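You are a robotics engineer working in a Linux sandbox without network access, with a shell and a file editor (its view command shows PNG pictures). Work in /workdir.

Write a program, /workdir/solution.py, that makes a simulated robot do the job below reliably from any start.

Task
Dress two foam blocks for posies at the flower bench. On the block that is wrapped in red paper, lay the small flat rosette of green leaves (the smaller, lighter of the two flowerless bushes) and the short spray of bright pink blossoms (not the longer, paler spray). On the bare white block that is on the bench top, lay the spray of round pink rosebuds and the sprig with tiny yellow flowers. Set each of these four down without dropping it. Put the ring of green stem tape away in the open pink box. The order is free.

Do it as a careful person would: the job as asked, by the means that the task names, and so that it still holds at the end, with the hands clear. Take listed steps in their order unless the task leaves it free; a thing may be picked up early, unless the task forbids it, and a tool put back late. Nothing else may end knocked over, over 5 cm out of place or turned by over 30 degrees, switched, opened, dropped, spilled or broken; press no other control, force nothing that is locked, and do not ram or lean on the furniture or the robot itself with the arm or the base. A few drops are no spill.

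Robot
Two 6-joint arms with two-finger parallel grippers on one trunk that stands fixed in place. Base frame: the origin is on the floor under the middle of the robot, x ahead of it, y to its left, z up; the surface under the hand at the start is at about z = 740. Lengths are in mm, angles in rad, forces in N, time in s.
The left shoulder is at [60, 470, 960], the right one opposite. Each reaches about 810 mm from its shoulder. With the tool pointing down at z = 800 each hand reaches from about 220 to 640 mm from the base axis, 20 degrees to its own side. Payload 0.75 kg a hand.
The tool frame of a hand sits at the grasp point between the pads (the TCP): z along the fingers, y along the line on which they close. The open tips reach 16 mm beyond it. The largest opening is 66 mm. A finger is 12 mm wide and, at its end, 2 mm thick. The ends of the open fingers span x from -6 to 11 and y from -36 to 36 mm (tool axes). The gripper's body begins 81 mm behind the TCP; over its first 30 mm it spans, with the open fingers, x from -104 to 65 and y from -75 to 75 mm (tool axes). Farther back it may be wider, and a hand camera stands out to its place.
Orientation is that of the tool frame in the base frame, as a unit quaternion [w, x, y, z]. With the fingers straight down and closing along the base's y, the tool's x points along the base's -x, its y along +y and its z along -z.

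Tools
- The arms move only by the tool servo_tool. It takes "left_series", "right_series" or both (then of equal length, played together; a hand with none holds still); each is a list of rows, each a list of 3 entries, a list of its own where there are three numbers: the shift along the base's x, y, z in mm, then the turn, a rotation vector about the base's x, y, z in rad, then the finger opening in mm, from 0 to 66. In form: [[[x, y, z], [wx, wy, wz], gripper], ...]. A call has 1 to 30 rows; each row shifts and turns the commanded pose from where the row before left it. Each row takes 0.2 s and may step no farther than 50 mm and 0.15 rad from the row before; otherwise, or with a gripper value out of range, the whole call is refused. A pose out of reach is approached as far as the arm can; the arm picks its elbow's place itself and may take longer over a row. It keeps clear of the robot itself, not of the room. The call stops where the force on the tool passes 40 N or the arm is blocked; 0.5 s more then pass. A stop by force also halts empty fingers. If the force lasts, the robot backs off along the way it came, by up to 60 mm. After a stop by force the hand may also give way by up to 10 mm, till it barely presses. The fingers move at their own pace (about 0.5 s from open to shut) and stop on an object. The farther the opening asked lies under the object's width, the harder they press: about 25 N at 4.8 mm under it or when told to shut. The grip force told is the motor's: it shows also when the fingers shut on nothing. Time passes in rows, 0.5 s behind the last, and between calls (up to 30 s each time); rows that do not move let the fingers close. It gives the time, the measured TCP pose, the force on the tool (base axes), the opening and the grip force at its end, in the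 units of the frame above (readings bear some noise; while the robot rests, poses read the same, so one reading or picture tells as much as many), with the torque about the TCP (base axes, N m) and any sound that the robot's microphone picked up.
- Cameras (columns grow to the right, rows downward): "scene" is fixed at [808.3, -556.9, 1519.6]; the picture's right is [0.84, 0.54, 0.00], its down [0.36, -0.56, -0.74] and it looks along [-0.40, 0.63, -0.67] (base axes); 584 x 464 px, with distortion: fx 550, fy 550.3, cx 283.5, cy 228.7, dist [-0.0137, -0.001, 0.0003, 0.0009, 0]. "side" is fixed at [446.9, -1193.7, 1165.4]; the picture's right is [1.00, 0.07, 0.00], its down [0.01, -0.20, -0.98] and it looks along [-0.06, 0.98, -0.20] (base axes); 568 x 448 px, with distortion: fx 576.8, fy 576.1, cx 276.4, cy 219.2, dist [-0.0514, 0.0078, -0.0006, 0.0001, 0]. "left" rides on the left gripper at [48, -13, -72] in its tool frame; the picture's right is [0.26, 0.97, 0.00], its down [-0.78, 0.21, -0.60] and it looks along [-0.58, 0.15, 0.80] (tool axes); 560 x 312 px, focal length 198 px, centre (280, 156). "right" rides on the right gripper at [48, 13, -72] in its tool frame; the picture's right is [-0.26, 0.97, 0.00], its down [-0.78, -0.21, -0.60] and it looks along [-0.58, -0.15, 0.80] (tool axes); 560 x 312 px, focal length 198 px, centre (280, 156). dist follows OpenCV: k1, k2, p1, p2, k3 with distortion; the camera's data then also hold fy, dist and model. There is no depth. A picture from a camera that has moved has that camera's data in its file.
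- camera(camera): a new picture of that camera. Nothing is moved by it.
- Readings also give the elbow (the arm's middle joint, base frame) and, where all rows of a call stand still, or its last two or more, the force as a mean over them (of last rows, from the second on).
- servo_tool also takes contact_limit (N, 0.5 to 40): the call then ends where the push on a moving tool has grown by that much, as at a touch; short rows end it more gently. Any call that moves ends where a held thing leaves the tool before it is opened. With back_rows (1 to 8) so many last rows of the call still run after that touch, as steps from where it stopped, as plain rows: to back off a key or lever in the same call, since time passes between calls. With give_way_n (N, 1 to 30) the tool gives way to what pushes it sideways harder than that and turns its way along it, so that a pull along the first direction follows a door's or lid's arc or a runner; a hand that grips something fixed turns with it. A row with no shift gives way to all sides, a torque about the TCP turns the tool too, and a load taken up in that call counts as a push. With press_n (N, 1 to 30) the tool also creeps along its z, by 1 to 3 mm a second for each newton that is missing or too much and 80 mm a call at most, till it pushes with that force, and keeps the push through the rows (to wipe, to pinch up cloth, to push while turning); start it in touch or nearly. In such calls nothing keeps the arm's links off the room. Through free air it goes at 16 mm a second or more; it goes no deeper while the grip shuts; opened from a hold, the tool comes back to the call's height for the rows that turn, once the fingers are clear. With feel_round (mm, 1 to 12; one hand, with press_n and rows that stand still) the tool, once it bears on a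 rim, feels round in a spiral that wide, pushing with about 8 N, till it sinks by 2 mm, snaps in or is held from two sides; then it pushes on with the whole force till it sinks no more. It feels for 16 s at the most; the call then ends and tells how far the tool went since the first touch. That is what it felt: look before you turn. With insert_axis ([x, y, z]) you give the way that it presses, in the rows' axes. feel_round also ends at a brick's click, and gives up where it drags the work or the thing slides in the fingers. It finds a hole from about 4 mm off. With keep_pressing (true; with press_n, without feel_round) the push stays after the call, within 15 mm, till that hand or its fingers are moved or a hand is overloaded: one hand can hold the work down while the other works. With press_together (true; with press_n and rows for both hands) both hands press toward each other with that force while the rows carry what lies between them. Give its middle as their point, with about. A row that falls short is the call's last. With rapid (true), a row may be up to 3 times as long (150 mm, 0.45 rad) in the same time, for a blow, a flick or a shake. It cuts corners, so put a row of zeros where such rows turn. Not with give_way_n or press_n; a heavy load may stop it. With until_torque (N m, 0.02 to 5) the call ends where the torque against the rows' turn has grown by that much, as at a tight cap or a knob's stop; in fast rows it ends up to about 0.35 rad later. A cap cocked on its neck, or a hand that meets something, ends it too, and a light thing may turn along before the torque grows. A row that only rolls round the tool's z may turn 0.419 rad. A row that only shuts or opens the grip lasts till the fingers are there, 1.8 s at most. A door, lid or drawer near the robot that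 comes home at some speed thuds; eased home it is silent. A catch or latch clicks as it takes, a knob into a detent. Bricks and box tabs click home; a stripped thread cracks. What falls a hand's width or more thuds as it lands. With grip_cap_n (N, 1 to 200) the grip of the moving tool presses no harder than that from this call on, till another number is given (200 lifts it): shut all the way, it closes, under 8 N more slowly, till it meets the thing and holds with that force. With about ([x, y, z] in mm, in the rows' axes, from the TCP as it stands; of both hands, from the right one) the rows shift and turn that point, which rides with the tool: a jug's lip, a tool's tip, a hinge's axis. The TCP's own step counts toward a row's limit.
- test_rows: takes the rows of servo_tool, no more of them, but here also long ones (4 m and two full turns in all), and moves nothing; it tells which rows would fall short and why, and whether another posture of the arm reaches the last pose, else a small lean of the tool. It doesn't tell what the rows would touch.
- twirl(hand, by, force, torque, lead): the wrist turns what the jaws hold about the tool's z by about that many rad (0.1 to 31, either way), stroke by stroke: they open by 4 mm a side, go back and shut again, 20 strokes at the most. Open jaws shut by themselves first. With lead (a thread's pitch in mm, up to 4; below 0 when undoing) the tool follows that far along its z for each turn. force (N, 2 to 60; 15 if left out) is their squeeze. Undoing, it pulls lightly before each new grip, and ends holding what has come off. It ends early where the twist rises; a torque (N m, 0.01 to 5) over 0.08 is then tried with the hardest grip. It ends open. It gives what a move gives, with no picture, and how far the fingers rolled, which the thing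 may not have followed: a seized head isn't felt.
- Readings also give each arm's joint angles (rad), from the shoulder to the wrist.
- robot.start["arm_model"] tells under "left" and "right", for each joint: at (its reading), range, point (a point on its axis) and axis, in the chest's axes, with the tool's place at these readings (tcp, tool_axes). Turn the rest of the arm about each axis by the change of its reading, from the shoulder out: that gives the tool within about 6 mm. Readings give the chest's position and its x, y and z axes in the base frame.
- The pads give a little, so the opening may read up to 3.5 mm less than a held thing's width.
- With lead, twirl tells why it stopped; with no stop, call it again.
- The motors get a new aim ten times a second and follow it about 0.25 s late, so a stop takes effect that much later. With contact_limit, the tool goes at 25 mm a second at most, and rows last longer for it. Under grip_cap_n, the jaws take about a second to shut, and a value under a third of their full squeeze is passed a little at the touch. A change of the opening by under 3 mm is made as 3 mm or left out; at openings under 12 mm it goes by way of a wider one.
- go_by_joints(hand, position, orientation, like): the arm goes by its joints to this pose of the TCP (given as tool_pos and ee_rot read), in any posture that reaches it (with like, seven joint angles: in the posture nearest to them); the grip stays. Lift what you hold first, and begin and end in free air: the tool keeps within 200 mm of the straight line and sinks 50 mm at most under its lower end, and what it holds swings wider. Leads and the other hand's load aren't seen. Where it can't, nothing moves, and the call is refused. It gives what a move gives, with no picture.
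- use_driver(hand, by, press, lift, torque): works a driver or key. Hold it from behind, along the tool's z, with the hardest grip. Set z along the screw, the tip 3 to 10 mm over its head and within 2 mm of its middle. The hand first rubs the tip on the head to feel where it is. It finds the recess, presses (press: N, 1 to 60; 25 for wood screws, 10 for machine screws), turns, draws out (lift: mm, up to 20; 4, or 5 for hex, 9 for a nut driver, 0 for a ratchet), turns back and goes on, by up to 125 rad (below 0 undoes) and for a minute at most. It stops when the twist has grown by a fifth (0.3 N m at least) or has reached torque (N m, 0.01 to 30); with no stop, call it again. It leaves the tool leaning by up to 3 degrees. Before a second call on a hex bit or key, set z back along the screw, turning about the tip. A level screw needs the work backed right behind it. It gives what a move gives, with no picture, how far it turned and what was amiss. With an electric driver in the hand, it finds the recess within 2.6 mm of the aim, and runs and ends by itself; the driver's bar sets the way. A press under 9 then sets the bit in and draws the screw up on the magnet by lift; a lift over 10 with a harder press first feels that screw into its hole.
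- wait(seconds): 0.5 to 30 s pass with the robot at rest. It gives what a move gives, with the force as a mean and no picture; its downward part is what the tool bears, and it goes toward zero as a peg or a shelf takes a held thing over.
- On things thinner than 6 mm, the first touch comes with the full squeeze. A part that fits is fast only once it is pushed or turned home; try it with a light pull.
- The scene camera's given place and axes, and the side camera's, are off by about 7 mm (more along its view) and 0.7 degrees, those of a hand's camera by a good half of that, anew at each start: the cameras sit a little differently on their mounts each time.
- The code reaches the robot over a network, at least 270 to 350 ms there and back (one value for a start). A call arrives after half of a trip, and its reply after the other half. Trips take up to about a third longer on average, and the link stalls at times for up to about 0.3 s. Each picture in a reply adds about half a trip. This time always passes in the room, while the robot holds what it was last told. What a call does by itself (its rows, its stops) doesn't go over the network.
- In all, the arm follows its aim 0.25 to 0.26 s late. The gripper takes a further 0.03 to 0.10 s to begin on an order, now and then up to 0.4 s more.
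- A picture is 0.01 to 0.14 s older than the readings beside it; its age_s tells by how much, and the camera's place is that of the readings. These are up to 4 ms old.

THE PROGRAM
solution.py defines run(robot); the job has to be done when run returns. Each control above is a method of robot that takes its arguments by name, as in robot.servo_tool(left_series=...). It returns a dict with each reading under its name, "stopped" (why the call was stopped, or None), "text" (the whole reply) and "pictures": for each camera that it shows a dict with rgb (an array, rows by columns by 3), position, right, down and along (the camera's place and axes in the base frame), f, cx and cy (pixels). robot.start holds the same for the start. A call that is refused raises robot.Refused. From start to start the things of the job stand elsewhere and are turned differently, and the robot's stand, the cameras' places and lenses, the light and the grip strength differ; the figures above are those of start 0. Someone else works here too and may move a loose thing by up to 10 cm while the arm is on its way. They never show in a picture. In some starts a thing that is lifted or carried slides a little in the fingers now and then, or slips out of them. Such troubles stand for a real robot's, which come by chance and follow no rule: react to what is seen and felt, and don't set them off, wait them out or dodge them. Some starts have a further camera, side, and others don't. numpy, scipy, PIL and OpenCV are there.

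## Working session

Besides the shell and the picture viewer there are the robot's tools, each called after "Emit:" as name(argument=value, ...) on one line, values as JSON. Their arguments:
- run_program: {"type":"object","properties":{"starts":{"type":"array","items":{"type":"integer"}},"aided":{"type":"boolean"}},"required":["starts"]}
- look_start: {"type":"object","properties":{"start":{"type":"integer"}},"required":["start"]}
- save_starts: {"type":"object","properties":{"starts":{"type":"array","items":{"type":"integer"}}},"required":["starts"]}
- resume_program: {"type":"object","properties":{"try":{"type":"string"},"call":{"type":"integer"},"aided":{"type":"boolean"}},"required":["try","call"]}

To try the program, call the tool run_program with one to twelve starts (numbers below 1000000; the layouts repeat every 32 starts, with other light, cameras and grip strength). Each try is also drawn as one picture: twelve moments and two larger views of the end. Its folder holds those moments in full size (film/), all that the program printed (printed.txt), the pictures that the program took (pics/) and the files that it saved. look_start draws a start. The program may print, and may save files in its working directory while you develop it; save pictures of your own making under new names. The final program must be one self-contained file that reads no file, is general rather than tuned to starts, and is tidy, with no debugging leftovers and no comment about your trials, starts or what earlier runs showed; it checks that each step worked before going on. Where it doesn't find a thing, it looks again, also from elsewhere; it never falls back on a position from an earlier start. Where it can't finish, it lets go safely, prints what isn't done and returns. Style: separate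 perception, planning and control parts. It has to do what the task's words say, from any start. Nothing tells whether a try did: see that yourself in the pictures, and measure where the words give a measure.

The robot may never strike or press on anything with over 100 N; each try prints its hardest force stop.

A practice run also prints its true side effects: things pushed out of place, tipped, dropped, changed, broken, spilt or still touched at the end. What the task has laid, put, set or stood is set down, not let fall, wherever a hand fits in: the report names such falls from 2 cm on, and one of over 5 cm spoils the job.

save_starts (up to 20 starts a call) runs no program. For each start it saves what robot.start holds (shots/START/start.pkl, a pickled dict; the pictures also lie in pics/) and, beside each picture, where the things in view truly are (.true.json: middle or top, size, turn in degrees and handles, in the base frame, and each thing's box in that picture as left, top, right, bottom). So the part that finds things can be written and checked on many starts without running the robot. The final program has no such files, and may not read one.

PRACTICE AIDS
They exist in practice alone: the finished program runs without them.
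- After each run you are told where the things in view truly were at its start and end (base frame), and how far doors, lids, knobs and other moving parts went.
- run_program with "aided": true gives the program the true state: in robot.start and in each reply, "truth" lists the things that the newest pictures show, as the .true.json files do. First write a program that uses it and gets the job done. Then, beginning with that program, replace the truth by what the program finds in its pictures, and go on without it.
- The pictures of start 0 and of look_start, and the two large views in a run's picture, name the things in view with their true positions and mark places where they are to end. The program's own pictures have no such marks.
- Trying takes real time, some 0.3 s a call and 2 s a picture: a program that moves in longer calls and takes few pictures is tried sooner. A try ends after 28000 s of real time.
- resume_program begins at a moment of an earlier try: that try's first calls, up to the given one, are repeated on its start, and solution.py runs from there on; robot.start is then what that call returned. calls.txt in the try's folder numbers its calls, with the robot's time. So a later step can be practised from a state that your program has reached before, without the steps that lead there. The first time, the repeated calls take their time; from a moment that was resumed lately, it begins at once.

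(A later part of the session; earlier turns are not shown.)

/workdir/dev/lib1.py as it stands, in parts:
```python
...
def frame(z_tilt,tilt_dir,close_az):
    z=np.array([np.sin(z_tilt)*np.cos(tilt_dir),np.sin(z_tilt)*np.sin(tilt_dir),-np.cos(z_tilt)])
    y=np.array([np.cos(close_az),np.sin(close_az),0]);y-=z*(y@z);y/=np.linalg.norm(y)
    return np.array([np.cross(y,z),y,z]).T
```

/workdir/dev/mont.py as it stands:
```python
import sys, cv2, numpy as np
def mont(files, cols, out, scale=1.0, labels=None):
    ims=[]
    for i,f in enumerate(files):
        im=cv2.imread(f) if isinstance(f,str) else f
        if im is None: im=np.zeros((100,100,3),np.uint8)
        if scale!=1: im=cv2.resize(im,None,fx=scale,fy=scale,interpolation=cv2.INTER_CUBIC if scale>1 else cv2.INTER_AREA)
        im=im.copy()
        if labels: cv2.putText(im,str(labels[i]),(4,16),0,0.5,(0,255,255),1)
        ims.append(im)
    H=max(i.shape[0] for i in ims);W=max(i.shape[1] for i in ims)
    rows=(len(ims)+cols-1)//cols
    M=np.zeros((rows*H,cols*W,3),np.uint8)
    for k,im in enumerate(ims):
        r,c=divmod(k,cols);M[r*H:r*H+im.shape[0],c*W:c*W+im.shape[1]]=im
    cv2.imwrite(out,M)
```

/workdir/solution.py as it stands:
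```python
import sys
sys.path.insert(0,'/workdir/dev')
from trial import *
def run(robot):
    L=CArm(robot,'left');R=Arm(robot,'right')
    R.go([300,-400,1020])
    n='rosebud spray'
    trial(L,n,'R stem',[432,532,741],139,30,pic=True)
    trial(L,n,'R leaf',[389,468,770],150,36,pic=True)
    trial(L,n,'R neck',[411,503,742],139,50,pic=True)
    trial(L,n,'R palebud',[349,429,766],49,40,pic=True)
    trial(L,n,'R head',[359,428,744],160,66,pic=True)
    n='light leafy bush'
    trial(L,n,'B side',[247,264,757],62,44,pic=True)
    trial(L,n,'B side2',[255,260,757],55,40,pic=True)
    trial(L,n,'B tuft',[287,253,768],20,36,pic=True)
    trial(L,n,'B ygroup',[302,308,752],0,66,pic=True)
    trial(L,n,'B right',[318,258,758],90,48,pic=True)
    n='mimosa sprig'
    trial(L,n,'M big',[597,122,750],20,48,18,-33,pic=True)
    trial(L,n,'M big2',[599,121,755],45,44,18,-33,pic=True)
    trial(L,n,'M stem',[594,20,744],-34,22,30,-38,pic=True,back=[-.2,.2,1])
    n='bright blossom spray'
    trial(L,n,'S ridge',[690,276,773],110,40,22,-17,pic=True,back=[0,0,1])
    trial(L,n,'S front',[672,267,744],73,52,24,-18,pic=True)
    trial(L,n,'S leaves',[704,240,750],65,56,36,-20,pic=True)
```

```bash
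cd /workdir; mkdir -p parts; cat > parts/p1_geometry.py <<'E'
# ======================================================================================
# Geometry and kinematics
# ======================================================================================

def unit(v):
    v = np.asarray(v, float)
    return v / np.linalg.norm(v, axis=-1, keepdims=True)


def rotation(vector):
    return cv2.Rodrigues(np.asarray(vector, float))[0]


def turn_between(r_from, r_to):
    return Rotation.from_matrix(r_to @ r_from.T).as_rotvec()


def yawed(angle):
    return rotation([0.0, 0.0, angle])


def heading(angle):
    return np.array([np.cos(angle), np.sin(angle), 0.0])


def wrapped(angle):
    return (angle + np.pi) % (2 * np.pi) - np.pi


def signed_angle(u, v, axis):
    return np.arctan2(axis @ np.cross(u, v), u @ v - (u @ axis) * (v @ axis))


def nearest_rotation(matrix):
    u, _, vt = np.linalg.svd(matrix)
    return u @ vt


class Pose:
    """A frame: the columns of `r` are its axes, `p` is its origin."""

    def __init__(self, p, r=None):
        self.p = np.array(p, float)
        self.r = np.eye(3) if r is None else np.array(r, float)

    def __matmul__(self, other):
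        return Pose(self.place(other.p), self.r @ other.r)

    def inverse(self):
        return Pose(-self.r.T @ self.p, self.r.T)

    def place(self, points):
        return np.asarray(points) @ self.r.T + self.p

    def local(self, points):
        return (np.asarray(points) - self.p) @ self.r

    def shifted(self, shift):
        return Pose(self.p + shift, self.r)

    @property
    def yaw(self):
        return np.arctan2(self.r[1, 0] - self.r[0, 1], self.r[0, 0] + self.r[1, 1])


def tool_axes(yaw, lean=0.0, lean_toward=0.0):
    """Fingers down with the camera facing `yaw`, then leant so that they point outward."""
    down = np.diag([-1.0, 1.0, -1.0])
    return rotation(heading(lean_toward - np.pi / 2) * lean) @ yawed(yaw) @ down


class Kinematics:
    """One arm (base, shoulder, elbow and a spherical wrist), from the robot's own model."""

    JOINTS = [0, 1, 3, 4, 5, 6]

    def __init__(self, start, hand):
        model = start["arm_model"][hand]
        chest = np.array(start["chest position"])
        self.at = np.array(model["at"])[self.JOINTS]
        self.limits = np.array(model["range"])[self.JOINTS]
        self.points = np.array(model["point"])[self.JOINTS] + chest
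        self.axes = unit(np.array(model["axis"])[self.JOINTS])
        self.home = Pose(model["tcp"] + chest, nearest_rotation(np.array(model["tool_axes"]).T))
        self.shoulder, elbow, wrist = self.points[[1, 2, 4]]
        self.upper_arm = np.linalg.norm(elbow - self.shoulder)
        self.forearm = np.linalg.norm(wrist - elbow)
        self.wrist_in_tool = self.home.local(wrist)
        self.home_angles = self._arm_angles(wrist)

    def _arm_angles(self, wrist):
        d = wrist - self.shoulder
        a, b, c = self.upper_arm, self.forearm, np.linalg.norm(d)
        if not abs(a - b) < c < a + b:
            return None
        rise = np.arcsin(d[2] / c) + np.arccos((a * a + c * c - b * b) / (2 * a * c))
        bend = np.arccos((a * a + b * b - c * c) / (2 * a * b))
        return np.array([np.sign(self.axes[0, 2]) * np.arctan2(d[1], d[0]), -rise, -bend])

    def _turn(self, joint, angle):
        return rotation(self.axes[joint] * (angle - self.at[joint]))

    def forward(self, q):
        r, p = np.eye(3), np.zeros(3)
        for joint, point in enumerate(self.points):
            turn = self._turn(joint, q[joint])
            r, p = r @ turn, r @ (point - turn @ point) + p
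        return Pose(p, r) @ self.home

    def inverse(self, pose):
        """Joint angles with the elbow up and the wrist bent down; None if too far away."""
        angles = self._arm_angles(pose.place(self.wrist_in_tool))
        if angles is None:
            return None
        q = np.r_[self.at[:3] + angles - self.home_angles, 0.0, 0.0, 0.0]
        arm = self._turn(0, q[0]) @ self._turn(1, q[1]) @ self._turn(2, q[2])
        wrist = arm.T @ pose.r @ self.home.r.T
        roll, pitch, spin = self.axes[3:]
        q[4] = np.arccos(np.clip(roll @ wrist @ spin, -1, 1))
        q[3] = self.at[3] + signed_angle(self._turn(4, q[4]) @ spin, wrist @ spin, roll)
        rest = (self._turn(3, q[3]) @ self._turn(4, q[4])).T @ wrist
        q[5] = self.at[5] + signed_angle(pitch, rest @ pitch, spin)
        return wrapped(q)

    def slack(self, q):
        """How far (rad) a posture is from the limits, a straight elbow and a straight wrist."""
        if q is None:
            return -1.0
        to_limits = min((q - self.limits[:, 0]).min(), (self.limits[:, 1] - q).min())
        return min(to_limits, (q[2] - 0.3) / 2, q[4] - 0.15, 1.7 - abs(q[3]))

    def bearing(self, point):
        return np.arctan2(point[1] - self.shoulder[1], point[0] - self.shoulder[0])


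E
cat > parts/p2_camera.py <<'E'
# ======================================================================================
# Perception: hand-camera views and their calibration against the bench top
# ======================================================================================

class View:
    """A hand-camera picture; `pose` is the camera's frame (right, down, along)."""

    def __init__(self, picture, joints, gap):
        self.rgb = np.ascontiguousarray(picture["rgb"])
        self.focal = picture["f"]
        self.centre = np.array([picture["cx"], picture["cy"]]) - 0.5
        self.joints, self.gap = joints, gap
        self.pose = self.tool = self.clear = None
        self.maps = {}

    def project(self, points, pose=None):
        local = (pose or self.pose).local(points)
        return self.centre + self.focal * local[..., :2] / np.maximum(local[..., 2:], 1e-3)

    def rays(self, pixels, pose=None):
        flat = (pixels - self.centre) / self.focal
        return np.concatenate([flat, np.ones_like(flat[..., :1])], -1) @ (pose or self.pose).r.T

    def on_level(self, pixels, z, pose=None):
        eye, rays = (pose or self.pose).p, self.rays(pixels, pose)
        return eye + rays * (z - eye[2]) / np.minimum(rays[..., 2:], -1e-3)

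    def mask_fingers(self):
        """Marks the pixels that the hand's own fingers leave clear."""
        hidden = np.zeros(self.rgb.shape[:2], np.uint8)
        for side in (-1, 1):
            corners = self.project(self.tool.place(finger_outline(self.gap, side)))
            hull = cv2.convexHull(np.clip(corners, -3000, 3000).astype(np.int32))
            cv2.fillConvexPoly(hidden, hull, 1)
        self.clear = cv2.dilate(hidden, np.ones((7, 7), np.uint8)) == 0
        self.maps = {}


class Calibration:
    """The joints' zero errors and the camera's mounting error of one arm.

    They are found from marks on the bench top, which must fall on the same spot in all views.
    """

    SPREAD = np.r_[1e-4, 0.015, 0.015, [0.05] * 3, [3.0] * 3, [0.006] * 3, 2.0]
    PATCH, GRAIN = 280.0, 1.0

    def __init__(self, kinematics, start, hand):
        self.kinematics = kinematics
        picture = start["pictures"][hand]
        axes = np.array([picture["right"], picture["down"], picture["along"]]).T
        self.mount = kinematics.home.inverse() @ Pose(picture["position"], nearest_rotation(axes))
        self.errors = np.zeros(len(self.SPREAD))
        self.views, self.marks, self.pairs = [], [], []
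        self.doubt = np.inf

    @property
    def joint_errors(self):
        return self.errors[:6]

    def tool(self, joints, errors=None):
        """The true tool frame, in a frame in which the bench top lies at BENCH_Z."""
        errors = self.errors if errors is None else errors
        return self.kinematics.forward(joints + errors[:6]).shifted(UP * errors[12])

    def joints_for(self, tool):
        q = self.kinematics.inverse(tool.shifted(-UP * self.errors[12]))
        return None if q is None else q - self.joint_errors

    def camera_in_tool(self, errors=None):
        errors = self.errors if errors is None else errors
        return Pose(self.mount.p + errors[6:9], rotation(errors[9:12]) @ self.mount.r)

    def locate(self, view):
        view.tool = self.tool(view.joints)
        view.pose = view.tool @ self.camera_in_tool()
        view.mask_fingers()

    def _find_marks(self, view):
        """Features of the picture as seen from straight above: (pixels, descriptors)."""
        ticks = np.arange(-self.PATCH, self.PATCH, self.GRAIN)
        corner = view.pose.p[:2] + 80 * view.pose.r[:2, 2] - self.PATCH
        x, y = np.meshgrid(ticks + self.PATCH + corner[0], ticks + self.PATCH + corner[1])
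        ground = np.stack([x, y, np.full_like(x, BENCH_Z)], -1)
        pixels = view.project(ground).astype(np.float32)
        grey = cv2.cvtColor(view.rgb, cv2.COLOR_RGB2GRAY)
        grey = (255 * (grey / 255.0) ** 0.7).astype(np.uint8)
        flat = cv2.remap(grey, pixels, None, cv2.INTER_CUBIC)
        usable = cv2.remap(view.clear.astype(np.uint8), pixels, None, cv2.INTER_NEAREST)
        usable[np.linalg.norm(ground - view.pose.p, axis=-1) > 420] = 0
        sift = cv2.SIFT_create(2500, contrastThreshold=0.012)
        found = sift.detect(flat, cv2.erode(usable, np.ones((11, 11), np.uint8)))
        found = list({mark.pt: mark for mark in found}.values())
        if len(found) < 20:
            return np.zeros((0, 2)), np.zeros((0, 128), np.float32)
        for mark in found:
            mark.angle = 0
        found, descriptors = sift.compute(flat, found)
        spots = np.array([mark.pt for mark in found]) * self.GRAIN + corner
        return view.project(np.c_[spots, np.full(len(spots), BENCH_Z)]), descriptors

    def _match(self, i, j, reach):
        """Marks common to two views that lie within `reach` mm and agree with a plane."""
        (pixels_i, looks_i), (pixels_j, looks_j) = self.marks[i], self.marks[j]
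        if min(len(pixels_i), len(pixels_j)) < 20:
            return None
        spots_i = self.views[i].on_level(pixels_i, BENCH_Z)[:, :2]
        spots_j = self.views[j].on_level(pixels_j, BENCH_Z)[:, :2]
        unlike = (looks_i ** 2).sum(1)[:, None] + (looks_j ** 2).sum(1) - 2 * looks_i @ looks_j.T
        unlike[cdist(spots_i, spots_j) > reach] = 600.0 ** 2
        best = unlike.argmin(1)
        first, second = np.partition(unlike, 1, axis=1)[:, :2].T
        mutual = unlike.argmin(0)[best] == np.arange(len(best))
        good = np.flatnonzero((first < 0.6 * second) & (first < 260.0 ** 2) & mutual)
        if len(good) < 12:
            return None
        _, planar = cv2.findHomography(spots_i[good], spots_j[best[good]], cv2.RANSAC, 1.5)
        if planar is None or planar.sum() < 12:
            return None
        good = good[planar[:, 0] > 0]
        good = good[np.linspace(0, len(good) - 1, min(len(good), 40)).astype(int)]
        return i, j, pixels_i[good], pixels_j[best[good]]

    def _misfit(self, errors):
        mount = self.camera_in_tool(errors)
        poses = [self.tool(view.joints, errors) @ mount for view in self.views]
        parts = [errors / self.SPREAD * 0.7]
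        for i, j, pixels_i, pixels_j in self.pairs:
            spots = self.views[i].on_level(pixels_i, BENCH_Z, poses[i])
            parts.append((self.views[j].project(spots, poses[j]) - pixels_j).ravel())
        return np.concatenate(parts)

    def _solve(self):
        count = len(self.SPREAD)

        def loss_of(scale):
            def misfit(errors):
                values = self._misfit(errors)
                pixels = values[count:]
                values[count:] = np.sign(pixels) * scale * np.sqrt(np.log1p((pixels / scale) ** 2))
                return values
            return misfit

        for scale in (8.0, 0.8) if self.doubt > 1 else (0.8,):
            self.errors = least_squares(loss_of(scale), self.errors, x_scale=self.SPREAD,
                                        max_nfev=30).x
        self.doubt = np.median(np.abs(self._misfit(self.errors)[count:]))

    def start_from(self, views):
        """Calibrates anew from a set of overlapping views; tells whether they agree."""
        self.views, self.doubt = list(views), np.inf
        for reach in (90.0, 8.0):
            for view in self.views:
                self.locate(view)
            self.marks = [self._find_marks(view) for view in self.views]
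            pairs = [self._match(i, j, reach) for i in range(len(views)) for j in range(i)]
            self.pairs = [pair for pair in pairs if pair]
            if len(self.pairs) < 4:
                return False
            self._solve()
        for view in self.views:
            self.locate(view)
        return self.doubt < 0.6


E
cat > parts/p0_head.py <<'E'
import cv2
import numpy as np
from scipy.optimize import least_squares, minimize
from scipy.spatial import cKDTree
from scipy.spatial.distance import cdist
from scipy.spatial.transform import Rotation

BENCH_Z = 740.0
UP = np.array([0.0, 0.0, 1.0])
TIP = 16.0          # the fingertips reach this far beyond the tool's origin
WIDE_OPEN = 66.0


def finger_outline(gap, side):
    """Corners of one finger, in the tool's frame."""
    rows = [(TIP, -6, 6, 0, 2.5), (-40, -24, 22, 3, 24), (-62, -30, 30, 4, 26)]
    return np.array([[x, side * (gap / 2 + y), z] for z, x0, x1, y0, y1 in rows
                     for x in (x0, x1) for y in (y0, y1)], float)


E
cat > parts/p6_arm.py <<'E'
# ======================================================================================
# Control: moving one arm
# ======================================================================================

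HAND_CORNERS = np.array([[x, y, z] for x, y, z in
                         [(0, 36, TIP), (0, -36, TIP), (65, 35, -62), (65, -35, -62),
                          (-104, 25, -85), (-104, -25, -85), (30, 75, -75), (30, -75, -75),
                          (-30, 75, -75), (-30, -75, -75)]], float)


class Arm:
    """Moves one arm to true poses, making up for its zero errors, sag and friction."""

    def __init__(self, robot, hand):
        self.robot, self.hand = robot, hand
        self.kinematics = Kinematics(robot.start, hand)
        self.calibration = Calibration(self.kinematics, robot.start, hand)
        self.reply = robot.start
        self.aim = self.kinematics.home
        self.opening = WIDE_OPEN

    def reading(self, name):
        return np.array(self.reply[f"{self.hand}_{name}"], float)

    @property
    def joints(self):
        return self.reading("joint angles")[Kinematics.JOINTS]

    @property
    def gap(self):
        return float(self.reading("finger_gap"))

    @property
    def tool(self):
        return self.calibration.tool(self.joints)

    def slack(self, tool):
        return self.kinematics.slack(self.calibration.joints_for(tool))

    def follow(self, path, rest=1, **options):
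        """Sends the aim along poses (as the motors read them); False if the robot stopped."""
        path = list(path)
        path += [path[-1] if path else self.aim] * rest
        for first in range(0, len(path), 30):
            rows = []
            for pose in path[first:first + 30]:
                rows.append([(pose.p - self.aim.p).tolist(),
                             turn_between(self.aim.r, pose.r).tolist(), float(self.opening)])
                self.aim = pose
            self.reply = self.robot.servo_tool(**{f"{self.hand}_series": rows}, **options)
            if self.reply["stopped"]:
                self.aim = self.kinematics.forward(self.joints)
                return False
        return True

    def shift(self, shift, turn=(0.0, 0.0, 0.0), step=25.0, **options):
        shift, turn = np.asarray(shift, float), np.asarray(turn, float)
        count = int(max(np.linalg.norm(shift) / step, np.linalg.norm(turn) / 0.1)) + 1
        parts = np.arange(1, count + 1) / count
        return self.follow([Pose(self.aim.p + shift * part, rotation(turn * part) @ self.aim.r)
                            for part in parts], **options)

    def toward(self, target, **options):
        """Moves straight by what is missing between the true pose and the target."""
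        tool = self.tool
        return self.shift(target.p - tool.p, turn_between(tool.r, target.r), **options)

    def swing(self, target, load=None, step=35.0):
        """Goes by the joints, with the hand and its load no lower than at the path's ends."""
        corners = HAND_CORNERS if load is None else np.vstack([HAND_CORNERS, load])
        goal = self.calibration.joints_for(target)
        for _ in range(3):
            begin = self.joints
            lag = self.aim.p - self.kinematics.forward(begin).p
            parts = np.linspace(0, 1, 241)
            poses = [self.kinematics.forward(begin + (goal - begin) * part) for part in parts]
            lows = np.array([pose.place(corners)[:, 2].min() for pose in poses])
            lifts = np.maximum(lows[0] + (lows[-1] - lows[0]) * parts - lows, 0)
            path, last = [], self.aim
            for pose, part, lift in zip(poses, parts, lifts):
                pose = pose.shifted(UP * lift + lag * (1 - part))
                if (part == 1 or np.linalg.norm(pose.p - last.p) > step
                        or np.linalg.norm(turn_between(last.r, pose.r)) > 0.115):
                    path.append(pose)
                    last = pose
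            if self.follow(path):
                return True
            if load is not None and self.gap < 0.5:
                return False
            step *= 0.5
        return False

    def grip(self, opening, **options):
        self.opening = opening
        return self.follow([], rest=2, **options)

    def look(self):
        picture = self.robot.camera(camera=self.hand)["pictures"][self.hand]
        view = View(picture, self.joints, self.gap)
        self.calibration.locate(view)
        return view


E
cat > dev/collect.py <<'E'
import pickle,time
def eye_pose(arm,point,yaw,lean,toward,dist):
    r=tool_axes(yaw,lean,toward);m=arm.calibration.camera_in_tool()
    ray=r@m.r@unit([0,-0.36,1])
    return Pose(np.array(point)-ray*dist-r@m.p,r)
def run(robot):
    T={t['name']:t for t in robot.start['truth']}
    arms={h:Arm(robot,h) for h in('left','right')}
    out={'start':robot.start};truth={}
    d=np.radians
    def shot(arm):
        r=robot.camera(camera=arm.hand)
        for t in r['truth']:truth[t['name']]=t
        return dict(pic=r['pictures'][arm.hand],q=arm.joints,gap=arm.gap,truth=dict(truth))
    # x,y,z,yaw,lean,toward
    R=[(330,-130,970,50,0,0),(300,-200,950,0,0,0),(370,-130,960,-70,25,60),(330,-270,980,90,15,-90),(430,-190,950,170,25,20)]
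    L=[(400,260,980,-150,20,-30),(380,150,960,-60,0,0),(330,290,1000,0,0,0),(380,380,960,70,20,-100),(420,330,950,110,25,30),(560,230,960,-20,10,-20)]
    for h,P in(('right',R),('left',L)):
        arm=arms[h];out[h]=[]
        for x,y,z,yaw,lean,tw in P:
            t=Pose([x,y,z],tool_axes(d(yaw),d(lean),d(tw)))
            assert arm.slack(t)>0,(h,x,y)
            arm.swing(t);out[h].append(shot(arm))
        if h=='right':arm.swing(Pose([330,-430,1000],tool_axes(0)))
    arm=arms['left']
    views=[View(s['pic'],s['q'],s['gap']) for s in out['left']]
    print(arm.calibration.start_from(views),arm.calibration.doubt,arm.calibration.errors.round(3))
    for n in ['bright blossom spray','mimosa sprig','light leafy bush','rosebud spray']:
        if n not in truth:continue
        c=np.array(truth[n]['centre']);b=arm.kinematics.bearing(c);out[n]=[]
        for off in(-60,60):
            for lean in range(0,50,5):
                t=eye_pose(arm,c,b+d(off),d(lean),b,235)
                if arm.slack(t)>0.08:break
            arm.swing(t);out[n].append(shot(arm))
    pickle.dump(out,open('data.pkl','wb'))
E
cat parts/p0_head.py parts/p1_geometry.py parts/p2_camera.py parts/p6_arm.py dev/collect.py > solution.py
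python3 - <<'E'
import sys,pickle; sys.path.insert(0,'/workdir')
from solution import *
st=pickle.load(open('/workdir/shots/3/start.pkl','rb'))
rng=np.random.default_rng(0)
for h in('left','right'):
    K=Kinematics(st,h)
    for i in range(3):
        q=np.array([.3,.4,1.2,0,1,0])+rng.uniform(-.5,.5,6)*[1,1,1,2,1,5]
        print((K.inverse(K.forward(q))-q).round(4))
d=np.radians
R=[(330,-130,970,50,0,0),(300,-200,950,0,0,0),(370,-130,960,-70,25,60),(330,-270,980,90,15,-90),(430,-190,950,170,25,20)]
L=[(400,260,980,-150,20,-30),(380,150,960,-60,0,0),(330,290,1000,0,0,0),(380,380,960,70,20,-100),(420,330,950,110,25,30),(560,230,960,-20,10,-20)]
for h,P in(('right',R),('left',L)):
    K=Kinematics(st,h)
    for x,y,z,yaw,lean,tw in P:
        q=K.inverse(Pose([x,y,z],tool_axes(d(yaw),d(lean),d(tw))));print(h,q.round(2),round(K.slack(q),2))
E
```

```text
[-0.0001  0.     -0.      0.0001 -0.0001 -0.0001]
[ 0.     -0.0001  0.     -0.     -0.      0.    ]
[-0.0001 -0.      0.0001  0.     -0.0001 -0.    ]
[ 0.0001 -0.     -0.0001 -0.      0.0002 -0.    ]
[-0.     -0.      0.0002  0.0001 -0.     -0.0002]
[-0.0001  0.0001 -0.0001  0.0001  0.0001 -0.0001]
right [0.9  0.28 1.5  0.   1.36 0.03] 0.6
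right [0.84 0.07 1.86 0.   1.21 0.84] 0.78
right [0.78 0.13 1.81 0.16 0.78 1.92] 0.63
right [ 0.75  0.07  1.78 -0.19  1.48 -0.79] 0.72
right [ 0.71  0.16  1.8  -0.22  0.78 -2.13] 0.63
left [ 0.56 -0.04  1.93 -0.02  0.9  -2.05] 0.75
left [ 0.79  0.35  1.43 -0.    1.36 -0.26] 0.56
left [ 0.59 -0.09  1.88  0.    1.36  0.59] 0.79
left [ 0.07 -0.02  1.97  0.37  1.24  1.16] 0.84
left [ 0.57  0.03  1.98 -0.47  0.97  2.72] 0.33
left [ 0.45  0.61  1.01 -0.02  1.35  0.11] 0.36
```

Emit:
run_program(starts=[0,1,2,3,4,6,7,9], aided=true)

```text
start 0: the program ran to its end; ended at 97 s after 39 calls; force stops 0; side effects: none; picture: runs/008_start0/film.png
truly, at the start (base frame, mm): light leafy bush middle [251.0, 204.0, 766.0], turned -178.0 degrees; wrapped foam block middle [309.0, 29.0, 761.0], turned -107.0 degrees; rosebud spray middle [397.0, 442.0, 758.0], turned 163.0 degrees; foam block middle [390.0, 190.0, 763.0], turned -90.0 degrees; mimosa sprig middle [539.0, 18.0, 760.0], turned -94.0 degrees; bright blossom spray middle [685.0, 219.0, 766.0], turned -90.0 degrees; green stem tape middle [229.0, -212.0, 746.0], turned -84.0 degrees; gift box middle [370.0, -270.0, 788.0], turned -90.0 degrees; black paper offcut middle [557.0, -147.0, 744.0], its own corners [[483.0, -90.0, 756.0], [500.0, -205.0, 751.0], [625.0, -229.0, 741.0], [619.0, -65.0, 740.0]], 100% lying open; short maroon offcut middle [586.0, -159.0, 742.0], its own corners [[545.0, -131.0, 742.0], [530.0, -206.0, 748.0], [641.0, -234.0, 741.0], [628.0, -65.0, 740.0]], 100% lying open; gold wrapping sheet middle [537.0, -323.0, 747.0], its own corners [[449.0, -251.0, 750.0], [465.0, -412.0, 740.0], [624.0, -398.0, 740.0], [610.0, -234.0, 740.0]], 100% lying open; red wrapping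 square middle [676.0, 76.0, 740.0], its own corners [[621.0, 156.0, 740.0], [570.0, 27.0, 740.0], [742.0, -13.0, 740.0], [773.0, 133.0, 740.0]], 100% lying open
truly, at the end (base frame, mm): light leafy bush middle [251.0, 204.0, 766.0], turned -178.0 degrees; wrapped foam block middle [309.0, 29.0, 761.0], turned -107.0 degrees; rosebud spray middle [397.0, 442.0, 758.0], turned 163.0 degrees; foam block middle [390.0, 190.0, 763.0], turned -90.0 degrees; mimosa sprig middle [539.0, 18.0, 760.0], turned -94.0 degrees; bright blossom spray middle [685.0, 219.0, 766.0], turned -90.0 degrees; green stem tape middle [229.0, -212.0, 746.0], turned -84.0 degrees; gift box middle [370.0, -270.0, 788.0], turned -90.0 degrees; gold wrapping sheet middle [537.0, -323.0, 747.0], its own corners [[449.0, -251.0, 750.0], [465.0, -412.0, 740.0], [624.0, -398.0, 740.0], [610.0, -234.0, 740.0]], 100% lying open; small grey offcut middle [590.0, -393.0, 747.0], its own corners [[567.0, -328.0, 754.0], [571.0, -396.0, 745.0], [612.0, -504.0, 741.0], [610.0, -343.0, 753.0]], 100% lying open; peony bud stem middle [777.0, 274.0, 780.0], turned -88.0 degrees; long grey sheet middle [658.0, -408.0, 744.0], its own corners [[504.0, -302.0, 753.0], [476.0, -449.0, 740.0], [812.0, -514.0, 738.0], [840.0, -366.0, 747.0]], 100% lying open; gold-edged maroon offcut middle [679.0, -352.0, 749.0], its own corners [[529.0, -213.0, 748.0], [505.0, -380.0, 747.0], [844.0, -446.0, 742.0], [837.0, -369.0, 751.0]], 100% lying open; square maroon offcut middle [656.0, -295.0, 750.0], its own corners [[647.0, -221.0, 741.0], [582.0, -274.0, 750.0], [665.0, -384.0, 751.0], [731.0, -301.0, 752.0]], 100% lying open; pale blossom spray middle [768.0, 166.0, 774.0], turned -99.0 degrees
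True 0.14928443816720716 [-0.000e+00  2.000e-03 -1.000e-03  4.000e-02 -5.000e-03  5.100e-02
 -4.651e+00  1.047e+00  1.266e+00  3.000e-03 -7.000e-03 -1.000e-03
  7.090e-01]

start 1: the program ran to its end; ended at 96 s after 39 calls; force stops 0; side effects: none; picture: runs/008_start1/film.png
truly, at the start (base frame, mm): light leafy bush middle [287.0, 261.0, 766.0], turned -178.0 degrees; wrapped foam block middle [356.0, 84.0, 761.0], turned 103.0 degrees; rosebud spray middle [407.0, 479.0, 756.0], turned 11.0 degrees; foam block middle [445.0, 262.0, 763.0], turned 9.0 degrees; mimosa sprig middle [590.0, 68.0, 759.0], turned -91.0 degrees; bright blossom spray middle [735.0, 269.0, 766.0], turned -90.0 degrees; green stem tape middle [282.0, -152.0, 746.0], turned 166.0 degrees; gift box middle [335.0, -311.0, 788.0], turned -108.0 degrees
truly, at the end (base frame, mm): light leafy bush middle [287.0, 261.0, 766.0], turned -178.0 degrees; wrapped foam block middle [356.0, 84.0, 761.0], turned 103.0 degrees; rosebud spray middle [407.0, 479.0, 756.0], turned 11.0 degrees; foam block middle [445.0, 262.0, 763.0], turned 9.0 degrees; mimosa sprig middle [590.0, 68.0, 759.0], turned -91.0 degrees; bright blossom spray middle [735.0, 269.0, 766.0], turned -90.0 degrees; green stem tape middle [282.0, -152.0, 746.0], turned 166.0 degrees; gift box middle [335.0, -311.0, 788.0], turned -108.0 degrees; gold wrapping sheet middle [587.0, -273.0, 747.0], its own corners [[499.0, -201.0, 750.0], [515.0, -362.0, 740.0], [674.0, -348.0, 740.0], [660.0, -184.0, 740.0]], 100% lying open; small grey offcut middle [640.0, -343.0, 747.0], its own corners [[617.0, -278.0, 754.0], [621.0, -346.0, 745.0], [662.0, -454.0, 741.0], [660.0, -293.0, 753.0]], 100%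 lying open; peony bud stem middle [828.0, 324.0, 780.0], turned -88.0 degrees
True 0.12693094324691145 [-0.000e+00 -1.000e-03 -3.000e-03 -1.200e-02  2.300e-02  3.500e-02
  5.180e-01 -7.330e-01 -4.984e+00  1.000e-03  4.000e-03 -0.000e+00
 -2.764e+00]

start 2: the program ran to its end; ended at 96 s after 39 calls; force stops 0; side effects: none; picture: runs/008_start2/film.png
truly, at the start (base frame, mm): light leafy bush middle [277.0, 283.0, 766.0], turned -90.0 degrees; wrapped foam block middle [350.0, 64.0, 761.0], turned -45.0 degrees; rosebud spray middle [365.0, 496.0, 756.0], turned -82.0 degrees; foam block middle [442.0, 276.0, 763.0], turned 169.0 degrees; mimosa sprig middle [590.0, 68.0, 759.0], turned -91.0 degrees; bright blossom spray middle [735.0, 269.0, 766.0], turned -90.0 degrees; green stem tape middle [340.0, -118.0, 746.0], turned 103.0 degrees; gift box middle [317.0, -289.0, 788.0], turned 38.0 degrees; black paper offcut middle [607.0, -97.0, 744.0], its own corners [[533.0, -40.0, 756.0], [550.0, -155.0, 751.0], [675.0, -179.0, 741.0], [669.0, -15.0, 740.0]], 100% lying open; short maroon offcut middle [636.0, -109.0, 742.0], its own corners [[595.0, -81.0, 742.0], [580.0, -156.0, 748.0], [691.0, -184.0, 741.0], [678.0, -15.0, 740.0]], 100% lying open; gold wrapping sheet middle [587.0, -273.0, 747.0], its own corners [[499.0, -201.0, 750.0], [515.0, -362.0, 740.0], [674.0, -348.0, 740.0], [660.0, -184.0, 740.0]], 100% lying open
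truly, at the end (base frame, mm): light leafy bush middle [277.0, 283.0, 766.0], turned -90.0 degrees; wrapped foam block middle [350.0, 64.0, 761.0], turned -45.0 degrees; rosebud spray middle [365.0, 496.0, 756.0], turned -82.0 degrees; foam block middle [442.0, 276.0, 763.0], turned 169.0 degrees; mimosa sprig middle [590.0, 68.0, 759.0], turned -91.0 degrees; bright blossom spray middle [735.0, 269.0, 766.0], turned -90.0 degrees; green stem tape middle [340.0, -118.0, 746.0], turned 103.0 degrees; gift box middle [317.0, -289.0, 788.0], turned 38.0 degrees; gold wrapping sheet middle [587.0, -273.0, 747.0], its own corners [[499.0, -201.0, 750.0], [515.0, -362.0, 740.0], [674.0, -348.0, 740.0], [660.0, -184.0, 740.0]], 100% lying open; small grey offcut middle [640.0, -343.0, 747.0], its own corners [[617.0, -278.0, 754.0], [621.0, -346.0, 745.0], [662.0, -454.0, 741.0], [660.0, -293.0, 753.0]], 100% lying open
True 0.29900252398952176 [-0.000e+00  1.300e-02 -0.000e+00 -5.200e-02  1.300e-02  4.000e-02
 -1.659e+00 -2.763e+00 -4.339e+00 -2.000e-03  7.000e-03  0.000e+00
  3.873e+00]

start 3: the program ran to its end; ended at 99 s after 39 calls; force stops 0; side effects: none; picture: runs/008_start3/film.png
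truly, at the start (base frame, mm): light leafy bush middle [277.0, 283.0, 766.0], turned -90.0 degrees; wrapped foam block middle [410.0, 47.0, 761.0], turned 127.0 degrees; rosebud spray middle [442.0, 476.0, 759.0], turned 133.0 degrees; foam block middle [445.0, 239.0, 763.0], turned -8.0 degrees; mimosa sprig middle [590.0, 68.0, 760.0], turned -92.0 degrees; bright blossom spray middle [735.0, 270.0, 766.0], turned -90.0 degrees; green stem tape middle [276.0, -128.0, 746.0], turned 87.0 degrees; gift box middle [402.0, -340.0, 788.0], turned -13.0 degrees; black paper offcut middle [607.0, -97.0, 744.0], its own corners [[533.0, -40.0, 756.0], [550.0, -154.0, 751.0], [675.0, -179.0, 741.0], [669.0, -15.0, 740.0]], 100% lying open; short maroon offcut middle [636.0, -109.0, 742.0], its own corners [[595.0, -81.0, 742.0], [580.0, -156.0, 748.0], [691.0, -184.0, 741.0], [678.0, -15.0, 740.0]], 100% lying open; gold wrapping sheet middle [587.0, -273.0, 747.0], its own corners [[499.0, -201.0, 750.0], [515.0, -362.0, 740.0], [674.0, -348.0, 740.0], [660.0, -184.0, 740.0]], 100% lying open
truly, at the end (base frame, mm): light leafy bush middle [277.0, 283.0, 766.0], turned -90.0 degrees; wrapped foam block middle [410.0, 47.0, 761.0], turned 127.0 degrees; rosebud spray middle [442.0, 476.0, 759.0], turned 133.0 degrees; foam block middle [445.0, 239.0, 763.0], turned -8.0 degrees; mimosa sprig middle [590.0, 68.0, 760.0], turned -92.0 degrees; bright blossom spray middle [735.0, 270.0, 766.0], turned -90.0 degrees; green stem tape middle [276.0, -128.0, 746.0], turned 87.0 degrees; gift box middle [402.0, -340.0, 788.0], turned -13.0 degrees; gold wrapping sheet middle [587.0, -273.0, 747.0], its own corners [[499.0, -201.0, 750.0], [515.0, -362.0, 740.0], [674.0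, -348.0, 740.0], [660.0, -184.0, 740.0]], 100% lying open; peony bud stem middle [826.0, 324.0, 780.0], turned -89.0 degrees; strip of tape middle [192.0, 758.0, 740.0], its own corners [[162.0, 766.0, 740.0], [162.0, 754.0, 740.0], [222.0, 750.0, 740.0], [222.0, 762.0, 740.0]], 100% lying open; small grey offcut middle [640.0, -343.0, 747.0], its own corners [[617.0, -278.0, 754.0], [622.0, -346.0, 745.0], [662.0, -454.0, 741.0], [660.0, -293.0, 753.0]], 100% lying open; pale blossom spray middle [818.0, 216.0, 773.0], turned -100.0 degrees
True 0.11709877513270328 [ 0.000e+00  0.000e+00 -2.000e-03  1.400e-02 -3.300e-02 -1.050e-01
  4.490e-01  2.917e+00  2.106e+00 -1.000e-03  5.000e-03  1.000e-03
 -3.940e-01]

start 4: the program ran to its end; ended at 98 s after 39 calls; force stops 0; side effects: none; picture: runs/008_start4/film.png
truly, at the start (base frame, mm): light leafy bush middle [277.0, 283.0, 766.0], turned -90.0 degrees; wrapped foam block middle [422.0, -1.0, 761.0], turned -165.0 degrees; rosebud spray middle [362.0, 506.0, 756.0], turned -134.0 degrees; foam block middle [445.0, 229.0, 763.0], turned 86.0 degrees; mimosa sprig middle [590.0, 68.0, 759.0], turned -91.0 degrees; bright blossom spray middle [735.0, 269.0, 766.0], turned -90.0 degrees; green stem tape middle [282.0, -262.0, 746.0], turned -3.0 degrees; gift box middle [413.0, -254.0, 788.0], turned -1.0 degrees
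truly, at the end (base frame, mm): light leafy bush middle [277.0, 283.0, 766.0], turned -90.0 degrees; wrapped foam block middle [422.0, -1.0, 761.0], turned -165.0 degrees; rosebud spray middle [362.0, 506.0, 756.0], turned -134.0 degrees; foam block middle [445.0, 229.0, 763.0], turned 86.0 degrees; mimosa sprig middle [590.0, 68.0, 759.0], turned -91.0 degrees; bright blossom spray middle [735.0, 269.0, 766.0], turned -90.0 degrees; green stem tape middle [282.0, -262.0, 746.0], turned -3.0 degrees; gift box middle [413.0, -254.0, 788.0], turned -1.0 degrees; gold wrapping sheet middle [587.0, -273.0, 747.0], its own corners [[499.0, -201.0, 750.0], [515.0, -362.0, 740.0], [674.0, -348.0, 740.0], [660.0, -184.0, 740.0]], 100% lying open; small grey offcut middle [640.0, -343.0, 747.0], its own corners [[617.0, -278.0, 754.0], [621.0, -346.0, 745.0], [662.0, -454.0, 741.0], [660.0, -293.0, 753.0]], 100% lying open
True 0.11604690385233596 [ 0.000e+00  7.000e-03 -6.000e-03 -3.500e-02 -2.000e-02  6.000e-03
 -6.296e+00  2.750e+00  1.299e+00 -5.000e-03 -4.000e-03 -0.000e+00
  5.040e-01]

start 6: the program ran to its end; ended at 100 s after 39 calls; force stops 0; side effects: none; picture: runs/008_start6/film.png
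truly, at the start (base frame, mm): light leafy bush middle [277.0, 283.0, 766.0], turned -90.0 degrees; wrapped foam block middle [380.0, 47.0, 761.0], turned -56.0 degrees; rosebud spray middle [431.0, 504.0, 756.0], turned -126.0 degrees; foam block middle [435.0, 238.0, 763.0], turned -91.0 degrees; mimosa sprig middle [590.0, 68.0, 759.0], turned -91.0 degrees; bright blossom spray middle [735.0, 269.0, 766.0], turned -90.0 degrees; green stem tape middle [280.0, -120.0, 746.0], turned -90.0 degrees; gift box middle [360.0, -280.0, 788.0], turned -34.0 degrees
truly, at the end (base frame, mm): light leafy bush middle [277.0, 283.0, 766.0], turned -90.0 degrees; wrapped foam block middle [380.0, 47.0, 761.0], turned -56.0 degrees; rosebud spray middle [431.0, 504.0, 756.0], turned -126.0 degrees; foam block middle [435.0, 238.0, 763.0], turned -91.0 degrees; mimosa sprig middle [590.0, 68.0, 759.0], turned -91.0 degrees; bright blossom spray middle [735.0, 269.0, 766.0], turned -90.0 degrees; green stem tape middle [280.0, -120.0, 746.0], turned -90.0 degrees; gift box middle [360.0, -280.0, 788.0], turned -34.0 degrees; gold wrapping sheet middle [587.0, -273.0, 747.0], its own corners [[499.0, -201.0, 750.0], [515.0, -362.0, 740.0], [674.0, -348.0, 740.0], [660.0, -184.0, 740.0]], 100% lying open; small grey offcut middle [640.0, -343.0, 747.0], its own corners [[617.0, -278.0, 754.0], [621.0, -346.0, 745.0], [662.0, -454.0, 741.0], [660.0, -293.0, 753.0]], 100% lying open; peony bud stem middle [828.0, 324.0, 780.0], turned -88.0 degrees
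True 0.20002322187221466 [ 0.000e+00 -3.000e-03 -2.000e-03  1.900e-02 -1.800e-02  3.900e-02
  2.687e+00 -1.635e+00 -8.136e+00 -3.000e-03  5.000e-03 -0.000e+00
 -1.030e+00]

start 7: the program ran to its end; ended at 95 s after 39 calls; force stops 0; side effects: none; picture: runs/008_start7/film.png
truly, at the start (base frame, mm): light leafy bush middle [277.0, 283.0, 766.0], turned -90.0 degrees; wrapped foam block middle [356.0, 75.0, 761.0], turned 172.0 degrees; rosebud spray middle [509.0, 497.0, 758.0], turned -134.0 degrees; foam block middle [435.0, 253.0, 763.0], turned 167.0 degrees; mimosa sprig middle [590.0, 68.0, 760.0], turned -91.0 degrees; bright blossom spray middle [735.0, 270.0, 766.0], turned -90.0 degrees; green stem tape middle [398.0, -110.0, 746.0], turned -153.0 degrees; gift box middle [324.0, -301.0, 788.0], turned -170.0 degrees; black paper offcut middle [607.0, -97.0, 744.0], its own corners [[533.0, -40.0, 756.0], [550.0, -154.0, 751.0], [675.0, -179.0, 741.0], [669.0, -15.0, 740.0]], 100% lying open
truly, at the end (base frame, mm): light leafy bush middle [277.0, 283.0, 766.0], turned -90.0 degrees; wrapped foam block middle [356.0, 75.0, 761.0], turned 172.0 degrees; rosebud spray middle [509.0, 497.0, 758.0], turned -134.0 degrees; foam block middle [435.0, 253.0, 763.0], turned 167.0 degrees; mimosa sprig middle [590.0, 68.0, 760.0], turned -91.0 degrees; bright blossom spray middle [735.0, 270.0, 766.0], turned -90.0 degrees; green stem tape middle [398.0, -110.0, 746.0], turned -153.0 degrees; gift box middle [324.0, -301.0, 788.0], turned -170.0 degrees; peony bud stem middle [826.0, 324.0, 780.0], turned -89.0 degrees; pale blossom spray middle [819.0, 215.0, 773.0], turned -101.0 degrees; gold wrapping sheet middle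 [587.0, -273.0, 747.0], its own corners [[499.0, -201.0, 750.0], [515.0, -362.0, 740.0], [674.0, -348.0, 740.0], [660.0, -184.0, 740.0]], 100% lying open; small grey offcut middle [640.0, -343.0, 747.0], its own corners [[617.0, -278.0, 754.0], [622.0, -346.0, 745.0], [662.0, -454.0, 741.0], [660.0, -293.0, 753.0]], 100% lying open; strip of tape middle [196.0, 706.0, 740.0], its own corners [[166.0, 709.0, 740.0], [167.0, 697.0, 740.0], [226.0, 703.0, 740.0], [225.0, 715.0, 740.0]], 100% lying open; lily stem middle [819.0, 159.0, 805.0], turned -86.0 degrees; strip of tape middle [194.0, 732.0, 740.0], its own corners [[164.0, 737.0, 740.0], [164.0, 725.0, 740.0], [224.0, 727.0, 740.0], [224.0, 739.0, 740.0]], 100% lying open
True 0.2344682763190704 [-0.000e+00  1.000e-03  2.000e-03 -1.000e-03  0.000e+00 -4.600e-02
 -2.735e+00 -7.000e-02  6.135e+00  0.000e+00  6.000e-03  1.000e-03
 -2.250e-01]

start 9: the program ran to its end; ended at 95 s after 39 calls; force stops 0; side effects: none; picture: runs/008_start9/film.png
truly, at the start (base frame, mm): light leafy bush middle [294.0, 232.0, 766.0], turned -90.0 degrees; wrapped foam block middle [365.0, 65.0, 761.0], turned 113.0 degrees; rosebud spray middle [415.0, 480.0, 756.0], turned 178.0 degrees; foam block middle [440.0, 240.0, 763.0], turned -90.0 degrees; mimosa sprig middle [590.0, 68.0, 759.0], turned -91.0 degrees; bright blossom spray middle [735.0, 270.0, 766.0], turned -90.0 degrees; green stem tape middle [282.0, -149.0, 746.0], turned 75.0 degrees; gift box middle [357.0, -349.0, 788.0], turned 136.0 degrees; black paper offcut middle [607.0, -97.0, 744.0], its own corners [[533.0, -40.0, 756.0], [550.0, -154.0, 751.0], [675.0, -178.0, 741.0], [669.0, -15.0, 740.0]], 100% lying open; short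 maroon offcut middle [636.0, -109.0, 742.0], its own corners [[595.0, -81.0, 742.0], [580.0, -156.0, 748.0], [691.0, -184.0, 741.0], [678.0, -15.0, 740.0]], 100% lying open; gold wrapping sheet middle [587.0, -273.0, 747.0], its own corners [[499.0, -201.0, 750.0], [515.0, -362.0, 740.0], [674.0, -348.0, 740.0], [660.0, -184.0, 740.0]], 100% lying open
truly, at the end (base frame, mm): light leafy bush middle [294.0, 232.0, 766.0], turned -90.0 degrees; wrapped foam block middle [365.0, 65.0, 761.0], turned 113.0 degrees; rosebud spray middle [415.0, 480.0, 756.0], turned 178.0 degrees; foam block middle [440.0, 240.0, 763.0], turned -90.0 degrees; mimosa sprig middle [590.0, 68.0, 759.0], turned -91.0 degrees; bright blossom spray middle [735.0, 270.0, 766.0], turned -90.0 degrees; green stem tape middle [282.0, -149.0, 746.0], turned 75.0 degrees; gift box middle [357.0, -349.0, 788.0], turned 136.0 degrees; gold wrapping sheet middle [587.0, -273.0, 747.0], its own corners [[499.0, -201.0, 750.0], [515.0, -362.0, 740.0], [674.0, -348.0, 740.0], [660.0, -184.0, 740.0]], 100% lying open; small grey offcut middle [640.0, -343.0, 747.0], its own corners [[617.0, -278.0, 754.0], [622.0, -346.0, 745.0], [662.0, -454.0, 741.0], [660.0, -293.0, 753.0]], 100% lying open
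True 0.35809186721617436 [ 0.000e+00  7.000e-03 -8.000e-03  1.300e-02 -6.700e-02 -4.400e-02
 -4.074e+00  1.536e+00  7.555e+00 -0.000e+00 -1.000e-03  1.000e-03
 -1.084e+00]
```

```bash
cd /workdir; cat > dev/mk.sh <<'E'
cd /workdir; cat parts/p*.py > dev/core.py
E
sh dev/mk.sh; cat > dev/prep.py <<'E'
import sys,pickle,glob,time; sys.path.insert(0,'/workdir/dev')
from core import *
def load(run):
    D=pickle.load(open(f'{run}/data.pkl','rb'));out={'start':D['start'],'truth':{}}
    for h in('left','right'):
        K=Kinematics(D['start'],h);c=Calibration(K,D['start'],h)
        V=[View(s['pic'],s['q'],s['gap']) for s in D[h]]
        t=time.time();ok=c.start_from(V)
        print(run,h,ok,round(c.doubt,2),len(c.pairs),np.degrees(c.errors[1:6]).round(1),c.errors[6:9].round(1),c.errors[12].round(1),round(time.time()-t,1))
        out[h]=c
    for k,L in D.items():
        if k=='start':continue
        for s in L:out['truth'].update(s['truth'])
        if k in('left','right'):continue
        out[k]=[View(s['pic'],s['q'],s['gap']) for s in L]
        for v in out[k]:out['left'].locate(v)
    return out
if __name__=='__main__':
    for run in sys.argv[1:]:
        pickle.dump(load(run),open(f'{run}/prep.pkl','wb'))
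E
python3 dev/prep.py runs/008_*; cat > dev/t1.py <<'E'
from prep import *
from mont import mont
ims=[]
for run in sorted(glob.glob('runs/008_*')):
    D=pickle.load(open(run+'/prep.pkl','rb'))
    for h in('left','right'):
        V=D[h].views;im=np.mean([v.rgb for v in V],0)[:,:,::-1];v=V[0]
        im=(255*(im/255.)**0.6).astype(np.uint8)[85:165,185:375]
        s=2.4;im=cv2.resize(im,None,fx=s,fy=s,interpolation=cv2.INTER_CUBIC)
        for side in(-1,1):
            uv=(v.project(v.tool.place(finger_outline(v.gap,side)))+.5-[185,85])*s
            cv2.polylines(im,[cv2.convexHull(uv.astype(np.int32))],True,(0,0,255),1)
        ims.append(im)
mont(ims,4,'view/m0.png')
E
python3 dev/t1.py
```

```text
runs/008_start0 left True 0.15 13 [ 0.1 -0.   2.3 -0.3  2.9] [-4.7  1.   1.3] 0.7 3.9
runs/008_start0 right True 0.16 10 [ 1.4 -2.9 -2.4  1.1 -2.8] [-0.6 -2.4  1.3] -4.0 3.1
runs/008_start1 left True 0.13 13 [-0.1 -0.2 -0.7  1.3  2. ] [ 0.5 -0.7 -5. ] -2.8 3.3
runs/008_start1 right True 0.17 10 [-0.8 -0.   5.1  0.6  2.5] [ 1.9 -0.3  1.9] -2.2 3.0
runs/008_start2 left True 0.3 13 [ 0.7 -0.  -3.   0.7  2.3] [-1.7 -2.8 -4.3] 3.9 3.4
runs/008_start2 right True 0.17 10 [-0.7  0.6  0.6 -0.2  3. ] [-3.5 -4.8  9.3] -2.4 2.8
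runs/008_start3 left True 0.12 12 [ 0.  -0.1  0.8 -1.9 -6. ] [0.4 2.9 2.1] -0.4 3.6
runs/008_start3 right True 0.17 10 [-0.1 -0.2  0.5 -1.3  1.5] [-1.6  0.2 -0.5] -0.3 3.1
runs/008_start4 left True 0.12 12 [ 0.4 -0.4 -2.  -1.2  0.3] [-6.3  2.7  1.3] 0.5 3.8
runs/008_start4 right True 0.17 10 [ 0.2 -0.7  0.   0.8 -4.2] [-1.1  0.2  6.3] 1.3 2.9
runs/008_start6 left True 0.2 13 [-0.2 -0.1  1.1 -1.   2.2] [ 2.7 -1.6 -8.1] -1.0 3.5
runs/008_start6 right True 0.13 10 [ 0.2 -1.1 -0.2 -0.3  2.4] [-3.2  0.5  1.5] 1.6 2.6
runs/008_start7 left True 0.23 13 [ 0.1  0.1 -0.1  0.  -2.7] [-2.7 -0.1  6.1] -0.2 3.4
runs/008_start7 right True 0.17 10 [ 0.5 -0.   1.4 -1.2  1.8] [ 3.3  0.8 -4.4] 3.6 2.4
runs/008_start9 left True 0.36 12 [ 0.4 -0.5  0.7 -3.8 -2.5] [-4.1  1.5  7.6] -1.1 3.2
runs/008_start9 right True 0.15 10 [-0.5  1.2 -0.3 -0.8 -2.2] [-4.5 -4.5  1.2] -0.6 2.1
```

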